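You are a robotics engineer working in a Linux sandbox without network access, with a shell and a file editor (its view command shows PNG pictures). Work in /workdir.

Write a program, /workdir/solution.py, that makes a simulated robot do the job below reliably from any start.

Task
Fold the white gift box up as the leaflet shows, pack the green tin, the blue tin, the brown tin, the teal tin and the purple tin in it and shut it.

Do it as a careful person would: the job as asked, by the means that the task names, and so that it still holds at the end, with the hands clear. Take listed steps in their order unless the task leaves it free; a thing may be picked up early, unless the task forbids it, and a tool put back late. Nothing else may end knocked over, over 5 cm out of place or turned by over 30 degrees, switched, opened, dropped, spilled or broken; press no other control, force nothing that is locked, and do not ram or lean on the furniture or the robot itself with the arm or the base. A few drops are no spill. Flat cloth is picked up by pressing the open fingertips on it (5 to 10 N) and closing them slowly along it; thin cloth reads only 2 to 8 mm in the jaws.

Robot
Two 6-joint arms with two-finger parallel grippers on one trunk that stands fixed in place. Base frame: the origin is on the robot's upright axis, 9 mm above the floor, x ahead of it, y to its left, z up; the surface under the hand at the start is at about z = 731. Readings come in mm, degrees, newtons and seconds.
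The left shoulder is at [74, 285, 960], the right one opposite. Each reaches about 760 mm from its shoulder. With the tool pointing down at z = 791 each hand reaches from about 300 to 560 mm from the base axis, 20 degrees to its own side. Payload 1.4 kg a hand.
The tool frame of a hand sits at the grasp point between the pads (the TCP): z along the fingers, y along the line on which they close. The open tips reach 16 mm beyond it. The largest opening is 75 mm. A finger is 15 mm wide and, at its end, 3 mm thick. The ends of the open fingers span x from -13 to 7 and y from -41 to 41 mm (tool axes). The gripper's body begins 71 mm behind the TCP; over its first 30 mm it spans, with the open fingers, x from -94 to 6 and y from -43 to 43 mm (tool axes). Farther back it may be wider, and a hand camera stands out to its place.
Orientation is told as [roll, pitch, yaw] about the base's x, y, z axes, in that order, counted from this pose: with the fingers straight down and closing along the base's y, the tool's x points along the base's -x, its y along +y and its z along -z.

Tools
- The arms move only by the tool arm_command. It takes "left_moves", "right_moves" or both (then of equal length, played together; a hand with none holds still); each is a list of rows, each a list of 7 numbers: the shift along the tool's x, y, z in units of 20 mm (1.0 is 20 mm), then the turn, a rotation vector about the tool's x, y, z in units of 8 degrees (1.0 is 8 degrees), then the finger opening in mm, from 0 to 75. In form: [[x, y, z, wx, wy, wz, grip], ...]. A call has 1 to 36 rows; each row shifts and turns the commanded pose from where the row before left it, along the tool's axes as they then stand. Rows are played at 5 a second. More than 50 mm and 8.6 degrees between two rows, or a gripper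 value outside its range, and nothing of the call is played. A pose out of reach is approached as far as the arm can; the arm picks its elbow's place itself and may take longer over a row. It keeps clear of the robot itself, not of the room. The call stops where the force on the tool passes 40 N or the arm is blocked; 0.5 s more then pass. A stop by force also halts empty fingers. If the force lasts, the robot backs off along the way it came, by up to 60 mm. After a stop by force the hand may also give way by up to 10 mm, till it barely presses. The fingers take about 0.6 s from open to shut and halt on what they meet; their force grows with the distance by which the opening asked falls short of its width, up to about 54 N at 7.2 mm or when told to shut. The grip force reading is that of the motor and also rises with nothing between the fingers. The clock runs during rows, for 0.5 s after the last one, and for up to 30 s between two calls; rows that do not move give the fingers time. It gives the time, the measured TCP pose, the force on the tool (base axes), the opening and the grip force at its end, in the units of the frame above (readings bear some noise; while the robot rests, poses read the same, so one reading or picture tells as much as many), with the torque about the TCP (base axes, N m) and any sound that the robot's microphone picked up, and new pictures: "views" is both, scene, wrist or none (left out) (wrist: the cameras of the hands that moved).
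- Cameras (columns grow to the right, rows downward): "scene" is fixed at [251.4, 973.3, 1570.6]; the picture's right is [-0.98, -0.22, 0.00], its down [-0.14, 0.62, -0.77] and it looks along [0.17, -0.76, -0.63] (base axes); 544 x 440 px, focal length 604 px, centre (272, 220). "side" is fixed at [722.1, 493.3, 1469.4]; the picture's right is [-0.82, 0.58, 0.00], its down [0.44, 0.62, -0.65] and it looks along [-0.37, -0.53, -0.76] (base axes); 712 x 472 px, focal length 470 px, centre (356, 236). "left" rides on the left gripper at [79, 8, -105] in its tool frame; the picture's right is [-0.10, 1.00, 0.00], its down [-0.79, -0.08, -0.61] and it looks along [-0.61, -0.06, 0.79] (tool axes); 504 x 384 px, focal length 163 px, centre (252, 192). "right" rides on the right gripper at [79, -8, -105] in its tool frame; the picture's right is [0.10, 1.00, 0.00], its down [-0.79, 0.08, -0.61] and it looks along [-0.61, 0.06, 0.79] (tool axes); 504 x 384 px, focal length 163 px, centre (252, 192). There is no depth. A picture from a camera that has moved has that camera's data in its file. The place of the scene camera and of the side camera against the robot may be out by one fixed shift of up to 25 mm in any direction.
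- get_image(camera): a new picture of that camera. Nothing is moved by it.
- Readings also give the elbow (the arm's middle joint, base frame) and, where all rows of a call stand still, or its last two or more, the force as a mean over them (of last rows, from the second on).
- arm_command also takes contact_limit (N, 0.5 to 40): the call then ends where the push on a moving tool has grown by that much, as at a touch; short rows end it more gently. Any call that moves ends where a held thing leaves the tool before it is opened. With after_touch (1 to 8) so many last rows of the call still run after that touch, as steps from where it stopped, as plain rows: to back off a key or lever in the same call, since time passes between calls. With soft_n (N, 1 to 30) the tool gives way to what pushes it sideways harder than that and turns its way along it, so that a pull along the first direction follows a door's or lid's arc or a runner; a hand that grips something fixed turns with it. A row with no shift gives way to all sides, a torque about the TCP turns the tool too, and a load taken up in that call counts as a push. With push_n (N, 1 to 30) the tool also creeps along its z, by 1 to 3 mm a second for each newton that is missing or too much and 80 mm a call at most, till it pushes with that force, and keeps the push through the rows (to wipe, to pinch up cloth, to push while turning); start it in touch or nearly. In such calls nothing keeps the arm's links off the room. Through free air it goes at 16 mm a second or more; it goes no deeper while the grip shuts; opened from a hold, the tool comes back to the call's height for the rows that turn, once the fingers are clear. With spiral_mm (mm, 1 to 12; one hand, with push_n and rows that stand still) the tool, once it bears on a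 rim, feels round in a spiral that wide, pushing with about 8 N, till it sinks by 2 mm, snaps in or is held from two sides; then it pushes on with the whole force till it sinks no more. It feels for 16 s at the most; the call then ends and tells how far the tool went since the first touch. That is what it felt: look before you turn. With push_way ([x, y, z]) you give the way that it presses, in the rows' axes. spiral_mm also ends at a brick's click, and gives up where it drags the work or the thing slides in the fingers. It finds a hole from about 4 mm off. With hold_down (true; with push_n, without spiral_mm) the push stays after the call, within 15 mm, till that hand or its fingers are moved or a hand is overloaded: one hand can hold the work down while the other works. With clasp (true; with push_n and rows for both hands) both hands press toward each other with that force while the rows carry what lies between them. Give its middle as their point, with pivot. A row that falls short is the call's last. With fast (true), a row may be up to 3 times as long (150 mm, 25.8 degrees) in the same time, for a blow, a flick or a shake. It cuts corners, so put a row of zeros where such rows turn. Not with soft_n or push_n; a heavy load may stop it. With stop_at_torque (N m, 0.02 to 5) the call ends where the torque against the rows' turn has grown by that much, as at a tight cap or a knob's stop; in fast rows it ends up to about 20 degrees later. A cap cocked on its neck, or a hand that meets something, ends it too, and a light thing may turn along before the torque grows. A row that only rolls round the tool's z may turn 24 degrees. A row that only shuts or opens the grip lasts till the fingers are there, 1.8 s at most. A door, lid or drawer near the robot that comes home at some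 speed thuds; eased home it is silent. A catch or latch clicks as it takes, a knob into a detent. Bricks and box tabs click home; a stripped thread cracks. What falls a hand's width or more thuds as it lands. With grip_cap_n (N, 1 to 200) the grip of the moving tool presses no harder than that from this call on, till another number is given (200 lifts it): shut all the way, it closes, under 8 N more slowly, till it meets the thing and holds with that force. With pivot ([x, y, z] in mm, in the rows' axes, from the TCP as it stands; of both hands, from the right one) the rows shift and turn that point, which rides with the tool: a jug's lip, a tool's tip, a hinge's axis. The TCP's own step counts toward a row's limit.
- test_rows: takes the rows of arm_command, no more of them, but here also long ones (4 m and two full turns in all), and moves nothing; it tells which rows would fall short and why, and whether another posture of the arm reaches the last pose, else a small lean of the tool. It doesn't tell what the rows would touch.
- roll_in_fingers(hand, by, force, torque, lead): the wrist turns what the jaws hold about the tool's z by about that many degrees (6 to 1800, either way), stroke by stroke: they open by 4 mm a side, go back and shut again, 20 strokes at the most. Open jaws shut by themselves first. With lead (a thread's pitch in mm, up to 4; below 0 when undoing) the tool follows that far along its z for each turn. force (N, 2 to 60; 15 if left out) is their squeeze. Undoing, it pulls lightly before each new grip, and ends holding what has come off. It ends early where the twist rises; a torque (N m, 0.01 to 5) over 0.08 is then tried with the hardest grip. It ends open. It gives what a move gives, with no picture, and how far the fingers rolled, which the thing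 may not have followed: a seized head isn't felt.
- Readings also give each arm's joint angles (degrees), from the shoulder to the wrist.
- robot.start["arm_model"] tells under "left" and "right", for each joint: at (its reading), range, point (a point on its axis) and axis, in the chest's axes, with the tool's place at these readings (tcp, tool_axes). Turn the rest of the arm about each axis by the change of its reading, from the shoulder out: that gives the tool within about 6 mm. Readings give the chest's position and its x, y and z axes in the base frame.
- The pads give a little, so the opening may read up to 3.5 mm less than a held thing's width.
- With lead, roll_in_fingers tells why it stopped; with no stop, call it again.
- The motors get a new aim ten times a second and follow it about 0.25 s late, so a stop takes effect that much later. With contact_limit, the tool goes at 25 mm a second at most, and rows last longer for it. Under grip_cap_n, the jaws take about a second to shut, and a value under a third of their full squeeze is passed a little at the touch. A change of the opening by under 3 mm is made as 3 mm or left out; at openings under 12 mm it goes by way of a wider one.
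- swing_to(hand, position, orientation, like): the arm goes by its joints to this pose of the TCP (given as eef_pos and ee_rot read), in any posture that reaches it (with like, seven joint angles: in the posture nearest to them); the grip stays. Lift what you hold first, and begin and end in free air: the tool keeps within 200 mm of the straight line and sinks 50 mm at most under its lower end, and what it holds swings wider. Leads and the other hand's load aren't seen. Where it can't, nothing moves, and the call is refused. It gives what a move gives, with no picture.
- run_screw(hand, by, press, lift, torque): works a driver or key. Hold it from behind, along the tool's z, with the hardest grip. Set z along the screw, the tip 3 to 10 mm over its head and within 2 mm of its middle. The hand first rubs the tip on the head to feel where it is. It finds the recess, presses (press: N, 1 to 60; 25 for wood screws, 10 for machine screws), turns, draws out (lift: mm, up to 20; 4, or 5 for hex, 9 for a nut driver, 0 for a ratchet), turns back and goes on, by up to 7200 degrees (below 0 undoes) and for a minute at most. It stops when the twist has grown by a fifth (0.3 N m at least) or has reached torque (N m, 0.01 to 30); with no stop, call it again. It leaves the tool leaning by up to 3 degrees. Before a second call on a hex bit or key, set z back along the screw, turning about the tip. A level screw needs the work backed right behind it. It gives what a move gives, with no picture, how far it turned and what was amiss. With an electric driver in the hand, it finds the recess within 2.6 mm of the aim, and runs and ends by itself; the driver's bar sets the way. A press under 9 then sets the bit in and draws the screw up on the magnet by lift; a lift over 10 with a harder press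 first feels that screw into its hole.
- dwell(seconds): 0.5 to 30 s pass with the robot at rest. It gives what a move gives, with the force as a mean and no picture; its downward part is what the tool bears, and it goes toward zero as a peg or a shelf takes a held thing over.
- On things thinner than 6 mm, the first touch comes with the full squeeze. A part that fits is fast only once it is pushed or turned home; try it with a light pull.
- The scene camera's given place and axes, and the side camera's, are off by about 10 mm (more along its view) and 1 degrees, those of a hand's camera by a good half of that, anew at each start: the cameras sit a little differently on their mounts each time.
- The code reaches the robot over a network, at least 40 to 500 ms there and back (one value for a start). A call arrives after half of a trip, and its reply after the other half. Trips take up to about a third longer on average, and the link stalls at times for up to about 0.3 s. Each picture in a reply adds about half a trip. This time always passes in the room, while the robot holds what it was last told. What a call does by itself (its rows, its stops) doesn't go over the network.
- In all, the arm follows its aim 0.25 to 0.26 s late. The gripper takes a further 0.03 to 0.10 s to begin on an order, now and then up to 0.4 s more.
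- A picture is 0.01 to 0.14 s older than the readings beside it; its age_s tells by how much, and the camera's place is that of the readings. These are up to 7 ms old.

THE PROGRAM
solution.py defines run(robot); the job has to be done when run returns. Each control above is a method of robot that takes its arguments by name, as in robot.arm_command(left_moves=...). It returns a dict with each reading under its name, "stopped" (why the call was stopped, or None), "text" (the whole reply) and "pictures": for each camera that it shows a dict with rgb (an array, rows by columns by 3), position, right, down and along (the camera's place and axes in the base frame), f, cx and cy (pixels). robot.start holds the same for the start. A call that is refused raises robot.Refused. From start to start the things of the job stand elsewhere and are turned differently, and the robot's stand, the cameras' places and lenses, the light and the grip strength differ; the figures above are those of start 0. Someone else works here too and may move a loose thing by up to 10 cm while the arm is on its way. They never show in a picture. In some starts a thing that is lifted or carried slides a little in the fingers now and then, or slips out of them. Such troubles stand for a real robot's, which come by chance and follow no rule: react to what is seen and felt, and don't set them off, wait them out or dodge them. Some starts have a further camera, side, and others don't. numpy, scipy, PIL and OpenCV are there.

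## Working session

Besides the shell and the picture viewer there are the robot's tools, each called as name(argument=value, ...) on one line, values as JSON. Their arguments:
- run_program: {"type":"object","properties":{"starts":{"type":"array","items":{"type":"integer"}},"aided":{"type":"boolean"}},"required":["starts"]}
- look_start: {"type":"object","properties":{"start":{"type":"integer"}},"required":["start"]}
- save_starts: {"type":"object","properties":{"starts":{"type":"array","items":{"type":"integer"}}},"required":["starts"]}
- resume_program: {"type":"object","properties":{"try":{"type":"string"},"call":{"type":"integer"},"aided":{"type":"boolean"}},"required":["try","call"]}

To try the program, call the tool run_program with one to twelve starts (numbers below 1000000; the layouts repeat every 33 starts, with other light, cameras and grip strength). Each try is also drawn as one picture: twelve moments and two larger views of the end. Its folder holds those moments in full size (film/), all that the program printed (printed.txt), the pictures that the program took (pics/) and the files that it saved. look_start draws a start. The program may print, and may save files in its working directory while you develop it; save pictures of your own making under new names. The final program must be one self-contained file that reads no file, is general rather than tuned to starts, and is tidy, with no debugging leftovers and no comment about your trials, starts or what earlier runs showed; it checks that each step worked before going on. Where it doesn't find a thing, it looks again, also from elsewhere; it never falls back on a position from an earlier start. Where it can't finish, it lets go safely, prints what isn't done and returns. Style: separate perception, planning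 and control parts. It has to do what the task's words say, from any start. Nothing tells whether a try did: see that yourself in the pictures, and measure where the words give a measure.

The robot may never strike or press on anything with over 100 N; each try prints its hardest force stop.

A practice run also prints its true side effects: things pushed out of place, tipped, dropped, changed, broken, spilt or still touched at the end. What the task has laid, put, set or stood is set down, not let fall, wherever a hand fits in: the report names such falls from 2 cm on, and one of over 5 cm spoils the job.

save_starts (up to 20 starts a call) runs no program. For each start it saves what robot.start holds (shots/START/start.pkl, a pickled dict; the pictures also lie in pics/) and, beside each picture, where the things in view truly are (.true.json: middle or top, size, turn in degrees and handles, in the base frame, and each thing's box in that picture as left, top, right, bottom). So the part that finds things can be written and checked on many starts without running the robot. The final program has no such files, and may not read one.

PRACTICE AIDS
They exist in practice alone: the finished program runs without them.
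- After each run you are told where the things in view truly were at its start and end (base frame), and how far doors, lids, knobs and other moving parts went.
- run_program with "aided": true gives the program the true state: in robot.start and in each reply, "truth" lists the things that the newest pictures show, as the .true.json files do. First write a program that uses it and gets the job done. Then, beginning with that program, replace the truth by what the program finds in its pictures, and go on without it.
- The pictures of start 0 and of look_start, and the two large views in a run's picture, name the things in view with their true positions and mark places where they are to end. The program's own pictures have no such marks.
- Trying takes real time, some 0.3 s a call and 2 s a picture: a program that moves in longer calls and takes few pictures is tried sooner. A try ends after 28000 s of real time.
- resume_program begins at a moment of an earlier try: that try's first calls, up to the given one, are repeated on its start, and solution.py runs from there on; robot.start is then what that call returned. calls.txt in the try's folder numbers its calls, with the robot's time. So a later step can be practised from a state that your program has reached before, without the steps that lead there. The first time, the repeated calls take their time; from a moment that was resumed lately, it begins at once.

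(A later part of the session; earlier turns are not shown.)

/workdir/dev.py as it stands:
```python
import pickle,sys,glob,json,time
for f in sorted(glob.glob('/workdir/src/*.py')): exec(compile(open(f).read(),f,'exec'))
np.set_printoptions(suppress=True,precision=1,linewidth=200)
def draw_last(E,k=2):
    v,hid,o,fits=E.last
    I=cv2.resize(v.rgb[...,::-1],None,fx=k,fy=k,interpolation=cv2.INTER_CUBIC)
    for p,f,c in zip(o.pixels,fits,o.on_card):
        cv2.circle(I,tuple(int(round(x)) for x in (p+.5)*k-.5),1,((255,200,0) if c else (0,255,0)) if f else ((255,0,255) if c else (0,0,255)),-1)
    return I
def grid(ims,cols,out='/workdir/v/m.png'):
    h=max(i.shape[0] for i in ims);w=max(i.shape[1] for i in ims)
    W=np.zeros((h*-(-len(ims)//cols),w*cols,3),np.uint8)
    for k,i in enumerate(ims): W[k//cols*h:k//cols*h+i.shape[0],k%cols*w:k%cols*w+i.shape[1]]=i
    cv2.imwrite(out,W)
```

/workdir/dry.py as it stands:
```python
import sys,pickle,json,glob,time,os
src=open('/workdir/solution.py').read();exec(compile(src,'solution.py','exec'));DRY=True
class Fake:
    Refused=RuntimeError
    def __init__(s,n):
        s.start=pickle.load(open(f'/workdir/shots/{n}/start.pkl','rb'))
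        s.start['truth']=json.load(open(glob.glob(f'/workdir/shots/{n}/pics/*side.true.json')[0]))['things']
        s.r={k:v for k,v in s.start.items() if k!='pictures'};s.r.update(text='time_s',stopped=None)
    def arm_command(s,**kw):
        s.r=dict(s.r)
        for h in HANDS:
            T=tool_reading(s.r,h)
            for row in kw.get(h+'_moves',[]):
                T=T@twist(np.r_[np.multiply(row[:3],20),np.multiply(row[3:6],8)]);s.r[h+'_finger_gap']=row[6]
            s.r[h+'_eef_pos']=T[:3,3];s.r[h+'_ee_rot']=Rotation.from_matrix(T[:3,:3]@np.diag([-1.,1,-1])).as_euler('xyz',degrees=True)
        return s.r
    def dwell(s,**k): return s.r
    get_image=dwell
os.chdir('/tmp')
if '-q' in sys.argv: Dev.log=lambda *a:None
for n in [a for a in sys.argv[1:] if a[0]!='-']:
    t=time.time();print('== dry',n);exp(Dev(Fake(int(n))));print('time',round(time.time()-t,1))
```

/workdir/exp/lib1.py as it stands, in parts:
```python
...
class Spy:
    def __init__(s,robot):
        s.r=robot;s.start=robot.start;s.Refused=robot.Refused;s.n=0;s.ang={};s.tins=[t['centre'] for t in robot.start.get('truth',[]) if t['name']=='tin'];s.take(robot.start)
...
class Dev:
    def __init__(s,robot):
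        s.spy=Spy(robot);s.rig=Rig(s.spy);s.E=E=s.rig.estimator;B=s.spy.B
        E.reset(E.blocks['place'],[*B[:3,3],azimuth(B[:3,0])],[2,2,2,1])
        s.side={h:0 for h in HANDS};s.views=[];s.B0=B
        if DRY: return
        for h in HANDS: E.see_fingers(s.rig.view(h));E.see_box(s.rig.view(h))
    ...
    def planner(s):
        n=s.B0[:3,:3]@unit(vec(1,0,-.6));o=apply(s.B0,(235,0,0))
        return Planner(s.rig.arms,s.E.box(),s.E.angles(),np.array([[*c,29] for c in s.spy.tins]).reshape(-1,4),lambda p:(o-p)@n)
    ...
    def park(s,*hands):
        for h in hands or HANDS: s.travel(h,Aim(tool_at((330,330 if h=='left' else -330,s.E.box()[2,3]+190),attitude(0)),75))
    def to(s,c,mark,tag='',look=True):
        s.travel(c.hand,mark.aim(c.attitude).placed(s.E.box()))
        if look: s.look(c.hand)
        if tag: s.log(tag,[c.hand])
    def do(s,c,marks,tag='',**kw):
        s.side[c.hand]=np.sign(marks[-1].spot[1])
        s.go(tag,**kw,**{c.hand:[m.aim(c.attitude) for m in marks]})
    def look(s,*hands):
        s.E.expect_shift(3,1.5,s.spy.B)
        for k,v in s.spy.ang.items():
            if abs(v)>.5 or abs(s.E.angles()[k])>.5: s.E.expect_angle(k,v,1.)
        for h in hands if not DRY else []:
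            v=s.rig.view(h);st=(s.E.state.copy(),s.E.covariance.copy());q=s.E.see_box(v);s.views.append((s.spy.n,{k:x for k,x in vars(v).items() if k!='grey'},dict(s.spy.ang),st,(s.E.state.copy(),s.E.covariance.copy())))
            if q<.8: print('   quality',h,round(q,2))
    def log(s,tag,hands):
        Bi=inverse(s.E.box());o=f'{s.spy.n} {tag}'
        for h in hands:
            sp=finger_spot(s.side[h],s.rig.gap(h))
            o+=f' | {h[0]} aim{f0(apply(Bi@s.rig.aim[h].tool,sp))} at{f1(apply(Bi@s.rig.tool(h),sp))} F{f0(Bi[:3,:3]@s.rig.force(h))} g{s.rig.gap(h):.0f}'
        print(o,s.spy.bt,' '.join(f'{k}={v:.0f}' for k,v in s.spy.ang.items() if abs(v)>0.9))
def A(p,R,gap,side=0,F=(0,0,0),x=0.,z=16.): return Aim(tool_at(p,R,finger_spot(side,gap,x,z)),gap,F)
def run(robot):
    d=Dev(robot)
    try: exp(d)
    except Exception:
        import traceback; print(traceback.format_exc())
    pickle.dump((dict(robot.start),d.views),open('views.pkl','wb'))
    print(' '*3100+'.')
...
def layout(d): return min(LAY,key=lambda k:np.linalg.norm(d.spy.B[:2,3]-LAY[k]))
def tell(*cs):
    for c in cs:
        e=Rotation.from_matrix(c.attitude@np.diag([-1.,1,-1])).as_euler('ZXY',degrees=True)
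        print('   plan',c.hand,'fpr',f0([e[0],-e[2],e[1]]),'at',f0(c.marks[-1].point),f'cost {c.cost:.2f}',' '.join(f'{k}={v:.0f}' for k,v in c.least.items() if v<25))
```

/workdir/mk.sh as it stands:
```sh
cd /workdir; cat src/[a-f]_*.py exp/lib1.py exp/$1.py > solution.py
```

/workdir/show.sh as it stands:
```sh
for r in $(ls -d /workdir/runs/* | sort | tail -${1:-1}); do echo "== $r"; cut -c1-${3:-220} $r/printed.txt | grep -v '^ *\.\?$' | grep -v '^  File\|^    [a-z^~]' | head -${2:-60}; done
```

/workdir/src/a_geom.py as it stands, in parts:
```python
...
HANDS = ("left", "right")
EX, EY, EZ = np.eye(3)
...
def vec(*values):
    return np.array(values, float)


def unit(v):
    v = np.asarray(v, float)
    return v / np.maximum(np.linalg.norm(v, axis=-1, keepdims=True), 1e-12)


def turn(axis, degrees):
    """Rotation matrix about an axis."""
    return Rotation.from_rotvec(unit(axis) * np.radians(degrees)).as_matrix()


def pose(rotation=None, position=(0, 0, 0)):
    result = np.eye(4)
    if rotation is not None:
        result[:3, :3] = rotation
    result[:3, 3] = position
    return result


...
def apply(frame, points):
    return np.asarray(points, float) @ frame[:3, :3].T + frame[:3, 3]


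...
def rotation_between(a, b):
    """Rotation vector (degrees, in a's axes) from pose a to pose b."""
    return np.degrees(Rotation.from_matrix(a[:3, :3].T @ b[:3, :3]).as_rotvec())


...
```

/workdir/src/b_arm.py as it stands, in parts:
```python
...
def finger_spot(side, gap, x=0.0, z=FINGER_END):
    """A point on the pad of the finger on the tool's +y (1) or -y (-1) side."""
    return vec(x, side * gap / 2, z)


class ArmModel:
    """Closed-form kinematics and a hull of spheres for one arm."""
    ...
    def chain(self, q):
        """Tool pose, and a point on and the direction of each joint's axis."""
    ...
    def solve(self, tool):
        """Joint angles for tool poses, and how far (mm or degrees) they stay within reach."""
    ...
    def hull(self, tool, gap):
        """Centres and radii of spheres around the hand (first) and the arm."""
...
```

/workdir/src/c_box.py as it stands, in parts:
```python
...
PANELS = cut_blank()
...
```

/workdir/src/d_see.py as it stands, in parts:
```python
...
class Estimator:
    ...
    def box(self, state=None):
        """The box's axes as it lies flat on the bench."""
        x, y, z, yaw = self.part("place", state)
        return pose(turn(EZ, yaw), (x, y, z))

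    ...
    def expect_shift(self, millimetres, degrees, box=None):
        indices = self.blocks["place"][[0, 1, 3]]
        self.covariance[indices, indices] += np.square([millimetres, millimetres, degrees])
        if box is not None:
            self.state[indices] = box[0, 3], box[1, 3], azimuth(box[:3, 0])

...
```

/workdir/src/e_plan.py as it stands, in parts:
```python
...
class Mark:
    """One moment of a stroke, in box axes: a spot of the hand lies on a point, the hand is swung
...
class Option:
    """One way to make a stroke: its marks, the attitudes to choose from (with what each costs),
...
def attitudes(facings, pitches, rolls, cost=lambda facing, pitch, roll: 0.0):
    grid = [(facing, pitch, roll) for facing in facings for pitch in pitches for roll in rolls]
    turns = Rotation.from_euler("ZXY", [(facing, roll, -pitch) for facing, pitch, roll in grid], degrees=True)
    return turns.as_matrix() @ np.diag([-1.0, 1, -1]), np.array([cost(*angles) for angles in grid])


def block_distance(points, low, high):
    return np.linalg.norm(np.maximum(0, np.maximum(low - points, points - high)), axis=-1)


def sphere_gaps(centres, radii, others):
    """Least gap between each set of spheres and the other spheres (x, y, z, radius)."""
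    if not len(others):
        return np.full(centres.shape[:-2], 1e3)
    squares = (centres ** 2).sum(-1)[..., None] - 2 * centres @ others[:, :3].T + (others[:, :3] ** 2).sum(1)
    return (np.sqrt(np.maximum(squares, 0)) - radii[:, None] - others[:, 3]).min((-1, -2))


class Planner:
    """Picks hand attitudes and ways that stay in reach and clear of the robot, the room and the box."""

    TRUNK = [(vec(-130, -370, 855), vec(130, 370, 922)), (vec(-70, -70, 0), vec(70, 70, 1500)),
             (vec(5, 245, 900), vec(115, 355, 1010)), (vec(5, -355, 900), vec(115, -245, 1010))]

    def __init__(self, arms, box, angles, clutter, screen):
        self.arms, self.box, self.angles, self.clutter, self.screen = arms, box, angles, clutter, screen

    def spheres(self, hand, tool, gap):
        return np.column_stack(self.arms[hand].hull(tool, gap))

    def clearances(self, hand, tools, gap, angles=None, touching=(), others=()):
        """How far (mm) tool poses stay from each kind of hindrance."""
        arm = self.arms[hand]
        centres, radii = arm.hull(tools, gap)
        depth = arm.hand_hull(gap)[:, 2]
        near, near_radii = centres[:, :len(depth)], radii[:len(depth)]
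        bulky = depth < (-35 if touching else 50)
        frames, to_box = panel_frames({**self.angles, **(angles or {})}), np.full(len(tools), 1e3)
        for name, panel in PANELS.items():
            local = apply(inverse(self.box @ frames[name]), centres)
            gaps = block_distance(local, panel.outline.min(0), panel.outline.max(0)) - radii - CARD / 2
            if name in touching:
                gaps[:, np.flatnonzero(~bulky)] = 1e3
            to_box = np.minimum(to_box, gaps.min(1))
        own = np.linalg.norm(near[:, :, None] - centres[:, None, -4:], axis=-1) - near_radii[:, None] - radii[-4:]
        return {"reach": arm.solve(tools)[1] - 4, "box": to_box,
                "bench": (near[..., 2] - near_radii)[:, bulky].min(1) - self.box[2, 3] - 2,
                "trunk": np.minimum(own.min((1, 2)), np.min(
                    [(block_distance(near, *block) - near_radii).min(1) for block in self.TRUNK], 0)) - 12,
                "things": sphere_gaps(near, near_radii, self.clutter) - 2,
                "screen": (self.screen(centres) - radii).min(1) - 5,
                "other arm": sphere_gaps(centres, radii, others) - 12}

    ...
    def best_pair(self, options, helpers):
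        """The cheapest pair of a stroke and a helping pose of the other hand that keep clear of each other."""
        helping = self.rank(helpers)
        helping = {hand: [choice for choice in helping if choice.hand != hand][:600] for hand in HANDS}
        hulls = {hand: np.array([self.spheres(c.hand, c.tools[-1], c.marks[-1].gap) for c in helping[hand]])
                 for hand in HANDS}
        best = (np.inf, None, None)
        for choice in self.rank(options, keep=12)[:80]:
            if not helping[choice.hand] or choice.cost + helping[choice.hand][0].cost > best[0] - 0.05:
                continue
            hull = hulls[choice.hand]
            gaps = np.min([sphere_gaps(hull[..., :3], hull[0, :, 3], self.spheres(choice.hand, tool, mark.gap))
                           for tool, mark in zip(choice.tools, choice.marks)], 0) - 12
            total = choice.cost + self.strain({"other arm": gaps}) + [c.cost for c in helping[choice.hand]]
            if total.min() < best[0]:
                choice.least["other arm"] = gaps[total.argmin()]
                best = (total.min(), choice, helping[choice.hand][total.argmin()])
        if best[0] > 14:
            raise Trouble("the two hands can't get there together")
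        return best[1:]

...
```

run_program(starts=[5], aided=true)

```text
start 5: the program ran to its end; ended at 78 s after 375 calls; force stops 0; side effects: none; picture: runs/013_start5/film.png
truly, at the start (base frame, mm): white gift box middle [378.0, 47.0, 739.0], turned -2.0 degrees; tin middle [264.0, -175.0, 750.0], turned 125.0 degrees; white gift box inside top [378.0, 49.0, 740.0], turned -2.0 degrees; tin middle [385.0, -234.0, 750.0], turned 14.0 degrees; tin middle [685.0, -129.0, 750.0], turned 140.0 degrees; tin middle [490.0, -208.0, 750.0], turned -169.0 degrees; tin middle [610.0, -216.0, 750.0], turned -102.0 degrees; white gift box left side middle [265.0, 51.0, 739.0], turned to 0.0 degrees (shut 90.0, open 0.0); white gift box left front ear middle [262.0, -69.0, 739.0], turned to 0.0 degrees (shut 90.0, open 0.0); white gift box left back ear middle [269.0, 169.0, 739.0], turned to 0.0 degrees (shut 90.0, open 0.0); white gift box front wall middle [375.0, -71.0, 739.0], turned to -0.0 degrees (shut 90.0, open 0.0); white gift box inner wall middle [373.0, -120.0, 739.0], turned to 0.0 degrees (shut 90.0, open 0.0); white gift box wall top middle [374.0, -96.0, 739.0], turned to 0.0 degrees (shut 90.0, open 0.0); white gift box back wall middle [382.0, 166.0, 739.0], turned to -0.0 degrees (shut 90.0, open 0.0); white gift box right side middle [491.0, 44.0, 739.0], turned to 0.0 degrees (shut 90.0, open 0.0); driftwood stick middle [289.0, -392.0, 746.0], turned -97.0 degrees
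truly, at the end (base frame, mm): white gift box middle [378.0, 47.0, 739.0], turned -2.0 degrees; tin middle [264.0, -175.0, 750.0], turned 125.0 degrees; white gift box inside top [378.0, 49.0, 740.0], turned -2.0 degrees; tin middle [385.0, -234.0, 750.0], turned 14.0 degrees; tin middle [685.0, -129.0, 750.0], turned 140.0 degrees; tin middle [490.0, -208.0, 750.0], turned -169.0 degrees; tin middle [610.0, -216.0, 750.0], turned -102.0 degrees; white gift box right side middle [491.0, 44.0, 739.0], turned to 0.0 degrees (shut 90.0, open 0.0); white gift box back wall middle [382.0, 166.0, 739.0], turned to -0.0 degrees (shut 90.0, open 0.0); white gift box front wall middle [375.0, -71.0, 739.0], turned to -0.0 degrees (shut 90.0, open 0.0); white gift box right back ear middle [495.0, 161.0, 739.0], turned to 0.0 degrees (shut 90.0, open 0.0); white gift box right front ear middle [487.0, -77.0, 739.0], turned to 0.0 degrees (shut 90.0, open 0.0); white gift box wall top middle [374.0, -96.0, 739.0], turned to 0.0 degrees (shut 90.0, open 0.0); white gift box left side middle [265.0, 51.0, 739.0], turned to 0.0 degrees (shut 90.0, open 0.0); white gift box inner wall middle [373.0, -120.0, 739.0], turned to 0.0 degrees (shut 90.0, open 0.0); white gift box left back ear middle [269.0, 169.0, 739.0], turned to 0.0 degrees (shut 90.0, open 0.0)
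truly, parts that move: white gift box left side turns from 90 (shut) to 0 (open) degrees: 0 at the start, 0 to 0 on the way, 0 at the end; white gift box left front ear turns from 90 (shut) to 0 (open) degrees: 0 at the start, 0 to 0 on the way, 0 at the end; white gift box left back ear turns from 90 (shut) to 0 (open) degrees: 0 at the start, 0 to 0 on the way, 0 at the end; white gift box front wall turns from 90 (shut) to 0 (open) degrees: -0 at the start, -0 to -0 on the way, -0 at the end; white gift box inner wall turns from 90 (shut) to 0 (open) degrees: 0 at the start, 0 to 0 on the way, 0 at the end; white gift box wall top turns from 90 (shut) to 0 (open) degrees: 0 at the start, 0 to 0 on the way, 0 at the end; white gift box back wall turns from 90 (shut) to 0 (open) degrees: -0 at the start, -0 to -0 on the way, -0 at the end; white gift box right side turns from 90 (shut) to 0 (open) degrees: 0 at the start, 0 to 0 on the way, 0 at the end
                                                                                                                                                                                                                                                                                                                                                                                                                                                                                                                                                                                                                                                                                                                                                                                                                                                                                                                                                                                                                                                                                                                                                                                                                                                                                                                                                                                                                                                                                      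                                                                                                                                                                                                                                                                                                                                                                                                                                                                                                                                                                                                                                                                                                                                                                                                                                                                                                                                                                                                                                                                                                            .
```

```bash
cd /workdir && ./show.sh 1 20 500
```

```text
== /workdir/runs/013_start5
left hand would fall short: row 24, 25, 26, 27, 28, 29, 30, 31, 32, 33, 34, 35 (row 24: the arm would meet the robot's body; short by 8.0 mm and 0.0 degrees; no clear posture reaches the last pose from here)
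right hand would fall short: row 9, 10, 11, 12, 13, 14, 15, 16, 17, 18, 19, 20, 21, 22, 23, 24, 25, 26, 27, 28, 29, 30, 31, 32, 33, 34, 35 (row 9: the arm would meet the robot's body; short by 7.0 mm and 0.0 degrees; no clear posture reaches the last pose from here)
left hand would fall short: row 23, 24, 25, 26, 27, 28, 29, 30, 31, 32, 33, 34, 35 (row 23: the arm would meet the robot's body; short by 6.0 mm and 0.0 degrees; no clear posture reaches the last pose from here)
every row is in reach
right hand would fall short: row 21, 22, 23, 24, 25, 26, 27, 28, 29, 30, 31, 32, 33, 34, 35 (row 21: the arm would meet the other arm; short by 9.0 mm and 0.0 degrees; no clear posture reaches the last pose from here)
right hand would fall short: row 1, 2, 25, 26, 27, 28, 29, 30, 31, 32, 33, 34, 35 (row 1: joint 4 at its end (1 is at the shoulder); short by 32.0 mm and 9.0 degrees; no clear posture reaches the last pose from here)
```

```bash
cd /workdir && cp runs/013_start5/probes.pkl data/ && cat > /tmp/pr.py <<'EOF'
exec(open('/workdir/dev.py').read())
import re
import matplotlib
EOF
python3 /tmp/pr.py 2>&1 | tail -1; cat > /tmp/pr.py <<'EOF'
exec(open('/workdir/dev.py').read())
import re
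st=pickle.load(open('shots/5/start.pkl','rb'));arms={h:ArmModel(h,st) for h in HANDS}
P=pickle.load(open('data/probes.pkl','rb'))
body=[];arm=[]
for kind,h,Ts,gap,t,oT,og in P:
    m=re.search(r'\(row (\d+): (.*?); short by ([\d.]+)',t)
    if not m or int(m[1])<=2: continue
    k=int(m[1])-1;u=unit(Ts[3][:3,3]-Ts[2][:3,3]);T=pose(None,-u*float(m[3]))@Ts[k]
    if 'body' in m[2] and kind=='body': body.append((h,T,gap))
    elif 'other' in m[2] and kind=='arm': arm.append((h,T,gap,oT,og))
print(len(body),len(arm))
if __name__=='__main__':
  rows=[]
  for h,T,gap in body:
    c,r=arms[h].hull(T,gap);c,r=c[:-4],r[:-4]
    g=[(block_distance(c,*b)-r) for b in Planner.TRUNK];g=np.array(g);b,i=np.unravel_index(g.argmin(),g.shape)
    j=np.argmin((c[:,0]-r)[:-7])
    rows.append((g.min(),b,i,*c[i],r[i],j,*c[j],r[j]))
  rows=np.array(sorted(rows));np.set_printoptions(precision=0,threshold=10000);print(rows[::3])
  o=[]
  for h,T,gap,oT,og in arm:
    c,r=arms[h].hull(T,gap);c2,r2=arms['left'].hull(oT,og)
    g=np.linalg.norm(c[:,None]-c2,axis=-1)-r[:,None]-r2;i,j=np.unravel_index(g.argmin(),g.shape);o.append((round(g.min()),int(i),int(j)))
  print(len(c),sorted(o))
EOF
python3 /tmp/pr.py
```

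```text
ModuleNotFoundError: No module named 'matplotlib'
170 91
[[ -42.    1.   50.   28.   26. 1134.   42.   50.   28.   26. 1134.   42.]
 [ -36.    2.   48.  107.  278.  987.   36.   50.  110.  277. 1083.   42.]
 [ -21.    0.   50.  138.  -17.  941.   42.   50.  138.  -17.  941.   42.]
 [ -19.    0.   47.   38.   50.  904.   19.   47.   38.   50.  904.   19.]
 [ -19.    0.   47.   89. -149.  890.   19.   47.   89. -149.  890.   19.]
 [ -19.    0.   47.   98.  179.  922.   19.   47.   98.  179.  922.   19.]
 [ -19.    0.   47.  106.   99.  905.   19.   47.  106.   99.  905.   19.]
 [ -19.    0.   47.  113.  228.  880.   19.   47.  113.  228.  880.   19.]
 [ -19.    0.   47.  120. -189.  881.   19.   47.  120. -189.  881.   19.]
 [ -19.    2.   47.  112.  316.  999.   19.   50.   70.  271. 1167.   42.]
 [ -18.    2.   47.  110.  244.  973.   19.   47.  110.  244.  973.   19.]
 [ -16.    3.   30.  117. -243.  970.   19.   50.   61. -255. 1123.   42.]
 [ -14.    0.   34.  126.   54.  927.   19.   48.  124.  123. 1024.   36.]
 [ -13.    0.   26.  126.  -34.  902.   13.   50.  119.   17. 1087.   42.]
 [ -11.    0.   36.  138. -111.  922.   19.   50.  145. -218. 1031.   42.]
 [  -9.    0.   18.  130.  257.  914.    9.   14.  116.  257.  879.    5.]
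 [  -7.    0.   15.  126.  119.  895.    7.   14.  122.  113.  889.    5.]
 [  -5.    0.   48.  161.   59.  921.   36.   48.  161.   59.  921.   36.]
 [  -2.    0.   50.  167.    3.  935.   42.   50.  167.    3.  935.   42.]
 [   1.    3.   47.  135. -260.  954.   19.   47.  135. -260.  954.   19.]
 [   3.    0.   47.  102.   19.  944.   19.   47.  102.   19.  944.   19.]
 [   4.    1.   52.  112.   89. 1200.   42.   47.   96.   23.  950.   19.]
 [   6.    0.   47.  155.  260.  877.   19.   47.  155.  260.  877.   19.]
 [   8.    0.   47.   62.  116.  949.   19.   47.   62.  116.  949.   19.]
 [   9.    0.   10.  153. -263.  921.   14.   47.  146. -361.  990.   19.]
 [  10.    1.   47.   99.  -23.  983.   19.   47.   99.  -23.  983.   19.]
 [  11.    1.   51.  126.  -89. 1131.   48.   50.  180.   84.  956.   42.]
 [  15.    0.   40.  177.  -29.  899.   32.   50.  179.  -38.  966.   42.]
 [  18.    3.   47.  134. -387.  989.   19.   47.  134. -387.  989.   19.]
 [  20.    0.   47.  169. -122.  869.   19.   47.  169. -122.  869.   19.]
 [  21.    1.   47.  110.   47. 1000.   19.   47.  110.   47. 1000.   19.]
 [  24.    0.   48.  190.  -73.  881.   36.   48.  190.  -73.  881.   36.]
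 [  25.    0.   47.  174.  134.  858.   19.   47.  174.  134.  858.   19.]
 [  26.    0.   48.  175.  -26.  965.   36.   48.  175.  -26.  965.   36.]
 [  29.    0.   47.  178.  -67.  911.   19.   47.  178.  -67.  911.   19.]
 [  31.    3.   50.  182. -273. 1037.   42.   50.  182. -273. 1037.   42.]
 [  33.    0.   24.  177.  111.  879.   14.   24.  177.  111.  879.   14.]
 [  33.    0.   47.  182.  -37.  854.   19.   47.  182.  -37.  854.   19.]
 [  35.    0.   10.  179. -181.  862.   14.   50.  194. -237. 1037.   42.]
 [  37.    0.   47.  186.   73.  850.   19.   47.  186.   73.  850.   19.]
 [  38.    1.   51.  146.  110. 1145.   48.   27.  183.  -83.  859.   12.]
 [  38.    0.   47.  185. -262.  840.   19.   47.  185. -262.  840.   19.]
 [  39.    0.   47.  186.  189.  839.   19.   47.  186.  189.  839.   19.]
 [  40.    0.   18.  179.   -2.  849.    9.   14.  170.  -20.  817.    5.]
 [  41.    0.   48.  207.  183.  878.   36.   48.  207.  183.  878.   36.]
 [  42.    0.   48.  208.   20.  887.   36.   47.  185.   47.  806.   19.]
 [  43.    0.   47.  192.  243.  907.   19.   48.  197.  176.  976.   36.]
 [  46.    0.   47.  184.   62.  820.   19.   47.  184.   62.  820.   19.]
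 [  46.    2.   48.  192.  216.  977.   36.   48.  192.  216.  977.   36.]
 [  47.    0.   48.  213.  238.  932.   36.   48.  213.  238.  932.   36.]
 [  50.    0.   34.  199.  146.  854.   19.   34.  199.  146.  854.   19.]
 [  50.    0.   47.  181. -135.  808.   19.   47.  181. -135.  808.   19.]
 [  52.    0.   48.  209.  409.  926.   36.   47.  152.  450.  783.   19.]
 [  54.    0.   36.  196.  -29.  825.   19.   36.  196.  -29.  825.   19.]
 [  57.    0.   30.  205.  -79.  845.   19.   47.  196. -185.  807.   19.]
 [  66.    0.   47.  181.  -95.  787.   19.   47.  181.  -95.  787.   19.]
 [  68.    0.   47.  182.  175.  785.   19.   47.  182.  175.  785.   19.]]
62 [(-31, 30, 34), (-29, 10, 37), (-26, 35, 35), (-26, 36, 26), (-23, 23, 35), (-23, 36, 41), (-23, 41, 24), (-19, 0, 41), (-19, 30, 13), (-19, 34, 29), (-18, 10, 21), (-18, 33, 27), (-17, 27, 37), (-17, 36, 12), (-16, 1, 41), (-16, 10, 8), (-16, 31, 34), (-16, 45, 41), (-15, 8, 5), (-11, 30, 36), (-10, 30, 36), (-9, 33, 13), (-8, 0, 31), (-6, 36, 34), (-6, 48, 28), (-4, 14, 31), (-4, 36, 34), (-3, 45, 41), (-2, 1, 31), (-2, 48, 28), (-1, 41, 27), (-1, 41, 34), (0, 30, 27), (0, 48, 31), (1, 48, 34), (3, 13, 38), (3, 48, 34), (8, 0, 28), (8, 48, 34), (9, 0, 28), (9, 36, 35), (9, 48, 50), (9, 53, 50), (10, 41, 34), (10, 48, 39), (11, 0, 36), (11, 13, 40), (11, 36, 36), (12, 11, 36), (12, 48, 50), (13, 36, 28), (13, 48, 50), (13, 48, 50), (14, 41, 31), (15, 35, 36), (18, 0, 36), (18, 14, 31), (22, 40, 41), (24, 27, 39), (25, 48, 36), (27, 11, 13), (28, 48, 41), (29, 0, 28), (29, 40, 41), (30, 55, 50), (31, 48, 34), (32, 0, 36), (32, 1, 31), (32, 3, 34), (32, 30, 36), (33, 27, 31), (34, 40, 41), (37, 36, 40), (37, 39, 36), (38, 13, 36), (39, 3, 34), (39, 30, 41), (40, 0, 41), (41, 1, 36), (41, 39, 36), (42, 12,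 36), (42, 30, 36), (43, 14, 31), (45, 1, 28), (46, 3, 36), (46, 36, 41), (47, 39, 36), (49, 40, 36), (54, 47, 36), (66, 47, 39), (84, 36, 40)]
```

```bash
cd /workdir && cat > /tmp/pr2.py <<'EOF'
__name__='x';exec(open('/tmp/pr.py').read())
def pts(h,T):
    _,p,ax=arms[h].chain(arms[h].solve(T)[0]);o={}
    for x in (0,-22,-44):
        for z in range(10,-190,-15): o[f't{x},{z}']=apply(T,(x,0,z))
    for t in (0,.5,1): o[f'wk{t}']=p[4]+t*(p[3]-p[4])
    for t in (20,40): o[f'wb{t}']=p[4]-t*ax[4]*arms[h].mirror; o[f'wf{t}']=p[4]+t*ax[4]*arms[h].mirror
    for t in (.25,.5,.75,1): o[f'ke{t}']=p[3]+t*(p[2]-p[3])
    return o
print(arms['left'].wrist,arms['left'].mirror,arms['right'].mirror)
A=[pts(h,T) for h,T,g in body];names=list(A[0]);A=np.array([list(a.values()) for a in A])
D=np.min([block_distance(A,*b) for b in Planner.TRUNK[:1]],0)
for n,d in zip(names,D.T): print(n,np.sort(d)[[0,1,3,6,10,20,40]].round(),end=' | ' )
print()
A=np.array([list(pts(h,T).values()) for h,T,*_ in arm]);B=np.array([list(pts('left',oT).values()) for h,T,g,oT,og in arm])
D=np.linalg.norm(A[:,:,None]-B[:,None],axis=-1)
for sel in ('t0','t-22','t-44'):
  for zmax in (10,-20,-50,-80):
    k=[i for i,n in enumerate(names) if (n.startswith(sel+',') and int(n.split(',')[1])<=zmax) or n.startswith(('wk','ke'))]
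    print(sel,zmax,np.percentile(D[:,k][:,:,k].min((1,2)),[0,10,30,50,70,90,100]).round())
EOF
python3 /tmp/pr2.py
```

```text
170 91
[ -44.    -0.  -166.3] -1.0 1.0
t0,10 [13. 14. 20. 23. 31. 42. 77.] | t0,-5 [19. 21. 23. 32. 36. 47. 73.] | t0,-20 [18. 27. 29. 31. 39. 52. 68.] | t0,-35 [18. 20. 23. 36. 43. 55. 66.] | t0,-50 [10. 16. 17. 40. 46. 56. 65.] | t0,-65 [ 1. 10. 21. 40. 48. 56. 68.] | t0,-80 [10. 10. 22. 39. 46. 56. 68.] | t0,-95 [20. 21. 32. 37. 46. 54. 70.] | t0,-110 [31. 32. 36. 40. 45. 56. 73.] | t0,-125 [27. 29. 38. 42. 48. 57. 75.] | t0,-140 [26. 33. 34. 40. 50. 61. 75.] | t0,-155 [32. 33. 38. 40. 45. 60. 79.] | t0,-170 [26. 27. 36. 41. 49. 60. 83.] | t0,-185 [15. 26. 33. 39. 48. 65. 87.] | t-22,10 [ 2.  6. 26. 34. 43. 63. 80.] | t-22,-5 [ 2. 15. 35. 38. 46. 62. 77.] | t-22,-20 [ 1. 24. 39. 45. 50. 63. 77.] | t-22,-35 [ 0. 30. 36. 46. 53. 64. 78.] | t-22,-50 [ 0. 26. 36. 46. 53. 64. 78.] | t-22,-65 [11. 21. 31. 47. 52. 65. 78.] | t-22,-80 [22. 25. 31. 45. 53. 66. 79.] | t-22,-95 [30. 35. 40. 47. 51. 69. 81.] | t-22,-110 [35. 39. 44. 51. 56. 64. 81.] | t-22,-125 [28. 33. 51. 54. 58. 67. 83.] | t-22,-140 [28. 34. 46. 54. 58. 70. 85.] | t-22,-155 [34. 35. 37. 51. 58. 74. 88.] | t-22,-170 [24. 30. 38. 44. 53. 72. 93.] | t-22,-185 [11. 29. 33. 37. 54. 79. 98.] | t-44,10 [ 0.  0. 28. 40. 52. 67. 89.] | t-44,-5 [ 0.  8. 37. 44. 55. 68. 91.] | t-44,-20 [ 0. 16. 40. 51. 55. 67. 94.] | t-44,-35 [ 0. 13. 40. 51. 56. 68. 94.] | t-44,-50 [ 0.  9. 41. 46. 55. 70. 94.] | t-44,-65 [ 5.  8. 40. 44. 52. 72. 94.] | t-44,-80 [ 4. 22. 37. 45. 58. 79. 92.] | t-44,-95 [17. 37. 42. 48. 55. 73. 89.] | t-44,-110 [31. 35. 41. 57. 61. 75. 92.] | t-44,-125 [29. 34. 49. 57. 65. 76. 94.] | t-44,-140 [30. 35. 45. 58. 66. 78. 93.] | t-44,-155 [33. 36. 37. 54. 61. 80. 98.] | t-44,-170 [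 20.  27.  39.  48.  57.  82. 104.] | t-44,-185 [  8.  21.  32.  40.  57.  88. 110.] | wk0 [ 23.  30.  39.  48.  57.  81. 103.] | wk0.5 [ 16.  37.  45.  51.  74.  91. 117.] | wk1 [ 21.  30.  61.  68.  86. 111. 134.] | wb20 [ 27.  37.  50.  54.  67.  89. 113.] | wf20 [20. 22. 25. 43. 48. 74. 91.] | wb40 [ 30.  45.  55.  62.  69.  95. 123.] | wf40 [13. 14. 17. 37. 43. 64. 79.] | ke0.25 [ 72.  73.  76.  88. 123. 139. 152.] | ke0.5 [100. 104. 124. 133. 160. 170. 181.] | ke0.75 [129. 132. 165. 178. 184. 197. 214.] | ke1 [141. 160. 173. 197. 210. 230. 251.] | 
t0 10 [ 26.  52.  88. 120. 136. 150. 193.]
t0 -20 [ 43.  71.  99. 123. 136. 151. 197.]
t0 -50 [ 60.  87. 111. 126. 139. 152. 202.]
t0 -80 [ 78.  95. 120. 131. 142. 163. 211.]
t-22 10 [  4.  37.  81. 112. 131. 148. 192.]
t-22 -20 [ 29.  55.  93. 114. 132. 150. 193.]
t-22 -50 [ 57.  74. 107. 124. 134. 152. 197.]
t-22 -80 [ 75.  92. 113. 128. 140. 158. 203.]
t-44 10 [  3.  36.  67.  99. 121. 137. 206.]
t-44 -20 [  3.  50.  82. 107. 122. 143. 206.]
t-44 -50 [ 28.  66.  96. 114. 124. 145. 206.]
t-44 -80 [ 57.  83. 107. 122. 133. 148. 207.]
```

```bash
cd /workdir && python3 - <<'EOF'
s=open('src/e_plan.py').read()
s=s.replace("(vec(-130, -370, 855), vec(130, 370, 922))","(vec(-130, -390, 800), vec(130, 390, 922))")
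s=s.replace('''"trunk": np.minimum(own.min((1, 2)), np.min(
                    [(block_distance(near, *block) - near_radii).min(1) for block in self.TRUNK], 0)) - 12,''','''"trunk": np.minimum(own.min((1, 2)) - 15, np.min(
                    [(block_distance(centres, *block) - radii)[:, :-4].min(1) for block in self.TRUNK], 0) - 42),''')
s=s.replace("sphere_gaps(centres, radii, others) - 12}","sphere_gaps(centres, radii, others) - self.ARMS_APART}").replace("choice.marks)], 0) - 12","choice.marks)], 0) - self.ARMS_APART")
s=s.replace("\n    def __init__(self, arms, box,","    ARMS_APART = 40\n\n    def __init__(self, arms, box,")
open('src/e_plan.py','w').write(s)
s=open('exp/lib1.py').read()
s=s.replace("s.E.expect_shift(3,1.5,s.spy.B)","s.E.expect_shift(*((3,1.5,s.spy.B) if np.linalg.norm((s.E.box()-s.spy.B)[:2,3])>4 or abs(rotation_between(s.E.box(),s.spy.B)[2])>2 else (1.5,.7)))")
s=s.replace("if abs(v)>0.9))","if abs(v)>0.6))")
s=s.replace("import traceback; print(traceback.format_exc())","import traceback; print(' '.join(l.strip() for l in traceback.format_exc().split('\\n')[-7:] if '^^' not in l)[-210:])")
e=open('exp/e5.py').read()
s+=e[:e.index('def exp')]
open('exp/lib1.py','w').write(s)
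EOF
cat > exp/e5.py <<'EOF'
def exp(d):
    d.park()
    mode,roll,N={5:(0,5,6),26:(1,3,10),17:(1,8,12)}[layout(d)]
    (direct if mode else opposite)(d,roll,N)
def opposite(d,roll,N):
    def lift(Y,side,r,th,n=0,up=0,h=0):
        u=vec(-np.cos(np.radians(th)),0,np.sin(np.radians(th)))
        return Mark(vec(91.5,Y,h)+r*u,finger_spot(side,75),75,-n*u+(0,0,up),turn(EY,-min(th,15)))
    opts=[Option(h,[lift(Y,s,227,th) for th in (0,20,40)],attitudes([90*s],(0,),[-s*roll]),list(PANELS),Y=Y,s=s) for h,s in (('left',-1),('right',1)) for Y in (0,20)]
    c,hc=d.planner().best_pair(opts,holds([(116,y) for y in (0,20)],[{}],22,touch=list(PANELS)));tell(c,hc)
    hold(d,hc,16)
    F=lambda *a,**k:lift(c.Y,c.s,*a,**k)
    d.to(c,F(234,0,h=20),'over')
    d.do(c,[F(233,0)]+[F(233,0,up=-3)]*2,'down',stride=4)
    d.do(c,[F(225,0,0,up=-2)]+[F(225,0,N,up=-2)]*2,'in',stride=3)
    for th in (2,5,10,20,30,40,30,20,10,5):
        d.do(c,[F(225,th,N,up=.5)],f't{th}',stride=8)
    d.do(c,[F(250,5,h=30)],'off')
    unhold(d,hc)
def direct(d,roll,N):
    def lift(Y,side,r,th,n=0,up=0,h=0):
        u=vec(-np.cos(np.radians(th)),0,np.sin(np.radians(th)));w=vec(-u[2],0,u[0])
        return Mark(vec(-91.5,Y,1.5+h)+r*u+1.5*w,finger_spot(side,75),75,(n,0,up),angles={'side-':th})
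    opts=[Option(h,[lift(Y,s,35,th) for th in (0,45,90,120)]+[lift(Y,s,52,0)],attitudes([90*s],(0,),[-s*roll]),list(PANELS),Y=Y,s=s) for h,s in (('left',-1),('right',1)) for Y in (0,20,40)]
    c,hc=d.planner().best_pair(opts,holds([(x,y) for x in(50,80) for y in (-60,-30,0,30,60)],[{'side-':120}],75,touch=list(PANELS)));tell(c,hc)
EOF
./mk.sh e5; python3 dry.py -q 5 26 17 2>&1 | tail -12
```

```text
== dry 5
   plan left fpr [-90 -0 5] at [-82 20 146] cost 0.22 trunk=15 other arm=17
   plan right fpr [100 30 0] at [116 0 3] cost 0.04 reach=19
time 0.2
== dry 26
   plan left fpr [-90 -0 3] at [-144 40 0] cost 0.24 trunk=14 other arm=-12
   plan right fpr [20 15 0] at [80 -60 3] cost 0.00 
time 0.5
== dry 17
   plan left fpr [-90 -0 8] at [-144 40 0] cost 0.11 trunk=23 other arm=-6
   plan right fpr [20 15 0] at [80 -60 3] cost 0.00 
time 0.4
```

```bash
cd /workdir && python3 - <<'EOF'
s=open('exp/lib1.py').read()
s=s.replace("(0,15,30),(0,),lambda f,p,r:0)","(0,15,30),(0,) if gap else (-30,-15,0,15,30),lambda f,p,r:0)")
open('exp/lib1.py','w').write(s)
s=open('exp/e5.py').read()
s=s[:s.index('def direct')]+'''def direct(d,roll,N):
    def lift(Y,side,r,th,n=0,up=0,h=0):
        u=vec(-np.cos(np.radians(th)),0,np.sin(np.radians(th)));w=vec(-u[2],0,u[0]);g=65 if th<45 else 35
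        return Mark(vec(-91.5,Y,1.5+h)+r*u+1.5*w,finger_spot(side,g),g,(n,0,up),angles={'side-':th})
    opts=[Option(h,[lift(Y,s,35,th) for th in (0,45,90)]+[lift(Y,s,52,0)],attitudes([90*s],(0,),[-s*roll]),list(PANELS),Y=Y,s=s) for h,s in (('left',-1),) for Y in (20,)]
    c,hc=d.planner().best_pair(opts,holds([(x,y) for x in(40,50) for y in (-20,0,20)],[{'side-':90}],0,touch=list(PANELS)));tell(c,hc)
    hold(d,hc,24)
    F=lambda *a,**k:lift(c.Y,c.s,*a,**k)
    d.to(c,F(50,0,h=20),'over')
    d.do(c,[F(49,0)]+[F(49,0,up=-3)]*2,'down',stride=4)
    d.do(c,[F(41,0,0,up=-3)]+[F(40,0,N*k,up=-3) for k in (.3,.6,1,1)],'in',stride=3)
    for th in (5,12,20,30,40):
        d.do(c,[F(40,th,N,up=1)],f't{th}',stride=4)
        if d.spy.ang['side-']>35: break
    d.do(c,[F(40,50,N/2,up=1)],'t50',stride=4)
    for th in (60,50,40,30,20,10,60,75,90,80,70,60,50,40,30):
        d.do(c,[F(35,th)],f'th{th}',stride=4)
'''
open('exp/e5.py','w').write(s)
EOF
./mk.sh e5; python3 dry.py -q 26 17 2>&1 | tail -12
```

```text
== dry 26
   plan left fpr [-90 -0 3] at [-144 20 0] cost 0.23 trunk=15
   plan right fpr [60 30 30] at [50 -20 3] cost 0.01 
time 0.4
== dry 17
   plan left fpr [-90 -0 8] at [-144 20 0] cost 0.14 trunk=20
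   plan right fpr [60 30 30] at [50 0 3] cost 0.00 
time 0.4
```

run_program(starts=[5,26,17], aided=true)

```text
start 5: the program ran to its end; ended at 18 s after 6 calls; force stops 0; side effects: glass box right side is still touched; picture: runs/014_start5/film.png
truly, at the start (base frame, mm): white gift box middle [378.0, 47.0, 739.0], turned -2.0 degrees; tin middle [264.0, -175.0, 750.0], turned 125.0 degrees; white gift box inside top [378.0, 49.0, 740.0], turned -2.0 degrees; tin middle [385.0, -234.0, 750.0], turned 14.0 degrees; tin middle [685.0, -129.0, 750.0], turned 140.0 degrees; tin middle [490.0, -208.0, 750.0], turned -169.0 degrees; tin middle [610.0, -216.0, 750.0], turned -102.0 degrees; white gift box left side middle [265.0, 51.0, 739.0], turned to 0.0 degrees (shut 90.0, open 0.0); white gift box left front ear middle [262.0, -69.0, 739.0], turned to 0.0 degrees (shut 90.0, open 0.0); white gift box left back ear middle [269.0, 169.0, 739.0], turned to 0.0 degrees (shut 90.0, open 0.0); white gift box front wall middle [375.0, -71.0, 739.0], turned to -0.0 degrees (shut 90.0, open 0.0); white gift box inner wall middle [373.0, -120.0, 739.0], turned to 0.0 degrees (shut 90.0, open 0.0); white gift box wall top middle [374.0, -96.0, 739.0], turned to 0.0 degrees (shut 90.0, open 0.0); white gift box back wall middle [382.0, 166.0, 739.0], turned to -0.0 degrees (shut 90.0, open 0.0); white gift box right side middle [491.0, 44.0, 739.0], turned to 0.0 degrees (shut 90.0, open 0.0); driftwood stick middle [289.0, -392.0, 746.0], turned -97.0 degrees
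truly, at the end (base frame, mm): white gift box middle [378.0, 47.0, 739.0], turned -2.0 degrees; tin middle [264.0, -175.0, 750.0], turned 125.0 degrees; white gift box inside top [378.0, 49.0, 740.0], turned -2.0 degrees; tin middle [385.0, -234.0, 750.0], turned 14.0 degrees; tin middle [685.0, -129.0, 750.0], turned 140.0 degrees; tin middle [490.0, -208.0, 750.0], turned -169.0 degrees; tin middle [610.0, -216.0, 750.0], turned -102.0 degrees; white gift box right side middle [491.0, 44.0, 739.0], turned to -0.0 degrees (shut 90.0, open 0.0); white gift box right front ear middle [487.0, -77.0, 739.0], turned to 0.0 degrees (shut 90.0, open 0.0); white gift box right back ear middle [495.0, 161.0, 739.0], turned to 0.0 degrees (shut 90.0, open 0.0); white gift box front wall middle [375.0, -71.0, 739.0], turned to -0.0 degrees (shut 90.0, open 0.0); white gift box back wall middle [382.0, 166.0, 739.0], turned to 0.0 degrees (shut 90.0, open 0.0); white gift box wall top middle [374.0, -96.0, 739.0], turned to -0.0 degrees (shut 90.0, open 0.0); white gift box inner wall middle [373.0, -120.0, 739.0], turned to -0.0 degrees (shut 90.0, open 0.0); white gift box left side middle [265.0, 51.0, 739.0], turned to -0.0 degrees (shut 90.0, open 0.0); white gift box left back ear middle [269.0, 169.0, 739.0], turned to 0.0 degrees (shut 90.0, open 0.0)
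truly, parts that move: white gift box left side turns from 90 (shut) to 0 (open) degrees: 0 at the start, 0 to 0 on the way, -0 at the end; white gift box left front ear turns from 90 (shut) to 0 (open) degrees: 0 at the start, 0 to 0 on the way, 0 at the end; white gift box left back ear turns from 90 (shut) to 0 (open) degrees: 0 at the start, 0 to 0 on the way, 0 at the end; white gift box front wall turns from 90 (shut) to 0 (open) degrees: -0 at the start, -0 to -0 on the way, -0 at the end; white gift box inner wall turns from 90 (shut) to 0 (open) degrees: 0 at the start, 0 to 0 on the way, -0 at the end; white gift box wall top turns from 90 (shut) to 0 (open) degrees: 0 at the start, 0 to 0 on the way, -0 at the end; white gift box back wall turns from 90 (shut) to 0 (open) degrees: -0 at the start, -0 to -0 on the way, 0 at the end; white gift box right side turns from 90 (shut) to 0 (open) degrees: 0 at the start, 0 to 0 on the way, -0 at the end
                                                                                                                                                                                                                                                                                                                                                                                                                                                                                                                                                                                                                                                                                                                                                                                                                                                                                                                                                                                                                                                                                                                                                                                                                                                                                                                                                                                                                                                                                   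                                                                                                                                                                                                                                                                                                                                                                                                                                                                                                                                                                                                                                                                                                                                                                                                                                                                                                                                                                                                                                                                                                               .

start 26: the program ran to its end; ended at 19 s after 6 calls; force stops 0; side effects: glass box is still touched; picture: runs/014_start26/film.png
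truly, at the start (base frame, mm): white gift box middle [373.0, 61.0, 744.0], turned 10.0 degrees; tin middle [285.0, -208.0, 755.0], turned 159.0 degrees; white gift box inside top [373.0, 63.0, 745.0], turned 10.0 degrees; tin middle [234.0, -116.0, 755.0], turned -103.0 degrees; tin middle [514.0, -149.0, 755.0], turned -46.0 degrees; tin middle [666.0, -208.0, 755.0], turned 101.0 degrees; tin middle [622.0, -65.0, 755.0], turned -108.0 degrees; white gift box left side middle [262.0, 42.0, 744.0], turned to 0.0 degrees (shut 90.0, open 0.0); white gift box back wall middle [353.0, 178.0, 744.0], turned to -0.0 degrees (shut 90.0, open 0.0); white gift box left back ear middle [242.0, 158.0, 744.0], turned to 0.0 degrees (shut 90.0, open 0.0); white gift box front wall middle [393.0, -55.0, 744.0], turned to -0.0 degrees (shut 90.0, open 0.0); white gift box right side middle [485.0, 81.0, 744.0], turned to 0.0 degrees (shut 90.0, open 0.0); white gift box left front ear middle [282.0, -76.0, 744.0], turned to 0.0 degrees (shut 90.0, open 0.0); white gift box wall top middle [398.0, -80.0, 744.0], turned to 0.0 degrees (shut 90.0, open 0.0); white gift box right back ear middle [464.0, 196.0, 744.0], turned to 0.0 degrees (shut 90.0, open 0.0); white gift box inner wall middle [402.0, -104.0, 744.0], turned to 0.0 degrees (shut 90.0, open 0.0)
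truly, at the end (base frame, mm): white gift box middle [373.0, 61.0, 744.0], turned 10.0 degrees; tin middle [285.0, -208.0, 755.0], turned 159.0 degrees; white gift box inside top [373.0, 63.0, 745.0], turned 10.0 degrees; tin middle [234.0, -116.0, 755.0], turned -103.0 degrees; tin middle [514.0, -149.0, 755.0], turned -46.0 degrees; tin middle [666.0, -208.0, 755.0], turned 101.0 degrees; tin middle [622.0, -65.0, 755.0], turned -108.0 degrees; white gift box right side middle [485.0, 81.0, 744.0], turned to 0.0 degrees (shut 90.0, open 0.0); white gift box front wall middle [393.0, -55.0, 744.0], turned to 0.0 degrees (shut 90.0, open 0.0); white gift box right front ear middle [505.0, -38.0, 744.0], turned to 0.0 degrees (shut 90.0, open 0.0); white gift box wall top middle [398.0, -80.0, 744.0], turned to 0.0 degrees (shut 90.0, open 0.0); white gift box back wall middle [353.0, 178.0, 744.0], turned to 0.0 degrees (shut 90.0, open 0.0); white gift box right back ear middle [464.0, 196.0, 744.0], turned to 0.0 degrees (shut 90.0, open 0.0); white gift box left side middle [262.0, 42.0, 744.0], turned to 0.0 degrees (shut 90.0, open 0.0); white gift box inner wall middle [402.0, -104.0, 744.0], turned to -0.0 degrees (shut 90.0, open 0.0); white gift box left front ear middle [282.0, -76.0, 744.0], turned to 0.0 degrees (shut 90.0, open 0.0)
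truly, parts that move: white gift box left side turns from 90 (shut) to 0 (open) degrees: 0 at the start, 0 to 0 on the way, 0 at the end; white gift box back wall turns from 90 (shut) to 0 (open) degrees: -0 at the start, -0 to -0 on the way, 0 at the end; white gift box left back ear turns from 90 (shut) to 0 (open) degrees: 0 at the start, 0 to 0 on the way, 0 at the end; white gift box front wall turns from 90 (shut) to 0 (open) degrees: -0 at the start, -0 to -0 on the way, 0 at the end; white gift box right side turns from 90 (shut) to 0 (open) degrees: 0 at the start, 0 to 0 on the way, 0 at the end; white gift box left front ear turns from 90 (shut) to 0 (open) degrees: 0 at the start, 0 to 0 on the way, 0 at the end; white gift box wall top turns from 90 (shut) to 0 (open) degrees: 0 at the start, 0 to 0 on the way, 0 at the end; white gift box right back ear turns from 90 (shut) to 0 (open) degrees: 0 at the start, 0 to 0 on the way, 0 at the end
                                                                                                                                                                                                                                                                                                                                                                                                                                                                                                                                                                                                                                                                                                                                                                                                                                                                                                                                                                                                                                                                                                                                                                                                                                                                                                                                                                                                                                                                                    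                                                                                                                                                                                                                                                                                                                                                                                                                                                                                                                                                                                                                                                                                                                                                                                                                                                                                                                                                                                                                                                                                                              .

start 17: the program ran to its end; ended at 27 s after 12 calls; force stops 0; side effects: glass box is still touched; picture: runs/014_start17/film.png
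truly, at the start (base frame, mm): white gift box middle [397.0, 7.0, 749.0], turned 1.0 degrees; tin middle [282.0, -220.0, 761.0], turned 53.0 degrees; white gift box inside top [397.0, 8.0, 751.0], turned 1.0 degrees; tin middle [643.0, -173.0, 761.0], turned 69.0 degrees; tin middle [533.0, -191.0, 761.0], turned 82.0 degrees; tin middle [219.0, -108.0, 761.0], turned -7.0 degrees; tin middle [543.0, -335.0, 761.0], turned 13.0 degrees; white gift box left side middle [284.0, 4.0, 749.0], turned to 0.0 degrees (shut 90.0, open 0.0); white gift box left back ear middle [281.0, 121.0, 749.0], turned to 0.0 degrees (shut 90.0, open 0.0); white gift box left front ear middle [287.0, -116.0, 749.0], turned to 0.0 degrees (shut 90.0, open 0.0); white gift box back wall middle [394.0, 125.0, 749.0], turned to -0.0 degrees (shut 90.0, open 0.0); white gift box front wall middle [400.0, -112.0, 749.0], turned to -0.0 degrees (shut 90.0, open 0.0); white gift box wall top middle [401.0, -136.0, 749.0], turned to 0.0 degrees (shut 90.0, open 0.0); white gift box left lid wing middle [288.0, 238.0, 749.0], turned to 0.0 degrees (shut 90.0, open 0.0); white gift box inner wall middle [401.0, -161.0, 749.0], turned to 0.0 degrees (shut 90.0, open 0.0); driftwood stick middle [258.0, -418.0, 756.0], turned -101.0 degrees
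truly, at the end (base frame, mm): white gift box middle [402.0, 8.0, 749.0], turned 0.0 degrees; tin middle [282.0, -220.0, 761.0], turned 53.0 degrees; white gift box inside top [402.0, 10.0, 751.0], turned 0.0 degrees; tin middle [643.0, -173.0, 761.0], turned 69.0 degrees; tin middle [533.0, -191.0, 761.0], turned 82.0 degrees; tin middle [219.0, -108.0, 761.0], turned -7.0 degrees; tin middle [543.0, -335.0, 761.0], turned 13.0 degrees; white gift box right side middle [515.0, 8.0, 749.0], turned to 0.0 degrees (shut 90.0, open 0.0); white gift box left side middle [289.0, 9.0, 749.0], turned to 0.1 degrees (shut 90.0, open 0.0); white gift box left back ear middle [290.0, 126.0, 749.0], turned to 0.0 degrees (shut 90.0, open 0.0); white gift box back wall middle [402.0, 127.0, 749.0], turned to 0.0 degrees (shut 90.0, open 0.0); white gift box front wall middle [401.0, -110.0, 749.0], turned to 0.1 degrees (shut 90.0, open 0.0); white gift box right front ear middle [514.0, -113.0, 749.0], turned to 0.0 degrees (shut 90.0, open 0.0); white gift box right back ear middle [515.0, 125.0, 749.0], turned to 0.0 degrees (shut 90.0, open 0.0); white gift box wall top middle [401.0, -135.0, 749.0], turned to -0.0 degrees (shut 90.0, open 0.0); white gift box left front ear middle [288.0, -112.0, 749.0], turned to 0.0 degrees (shut 90.0, open 0.0)
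truly, parts that move: white gift box left side turns from 90 (shut) to 0 (open) degrees: 0 at the start, 0 to 5.6 on the way, 0.1 at the end; white gift box left back ear turns from 90 (shut) to 0 (open) degrees: 0 at the start, 0 to 0 on the way, 0 at the end; white gift box left front ear turns from 90 (shut) to 0 (open) degrees: 0 at the start, 0 to 0 on the way, 0 at the end; white gift box back wall turns from 90 (shut) to 0 (open) degrees: -0 at the start, -0 to -0 on the way, 0 at the end; white gift box front wall turns from 90 (shut) to 0 (open) degrees: -0 at the start, -0 to 0.1 on the way, 0.1 at the end; white gift box wall top turns from 90 (shut) to 0 (open) degrees: 0 at the start, 0 to 0 on the way, -0 at the end; white gift box left lid wing turns from 90 (shut) to 0 (open) degrees: 0 at the start, 0 to 0 on the way, 0 at the end; white gift box inner wall turns from 90 (shut) to 0 (open) degrees: 0 at the start, 0 to 0 on the way, -0 at the end
                                                                                                                                                                                                                                                                                                                                                                                                                                                                                                                                                                                                                                                                                                                                                                                                                                                                                                                                                                                                                                                                                                                                                                                                                                                                                                                                                                                                                                                                            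                                                                                                                                                                                                                                                                                                                                                                                                                                                                                                                                                                                                                                                                                                                                                                                                                                                                                                                                                                                                                                                                                                                      .
```

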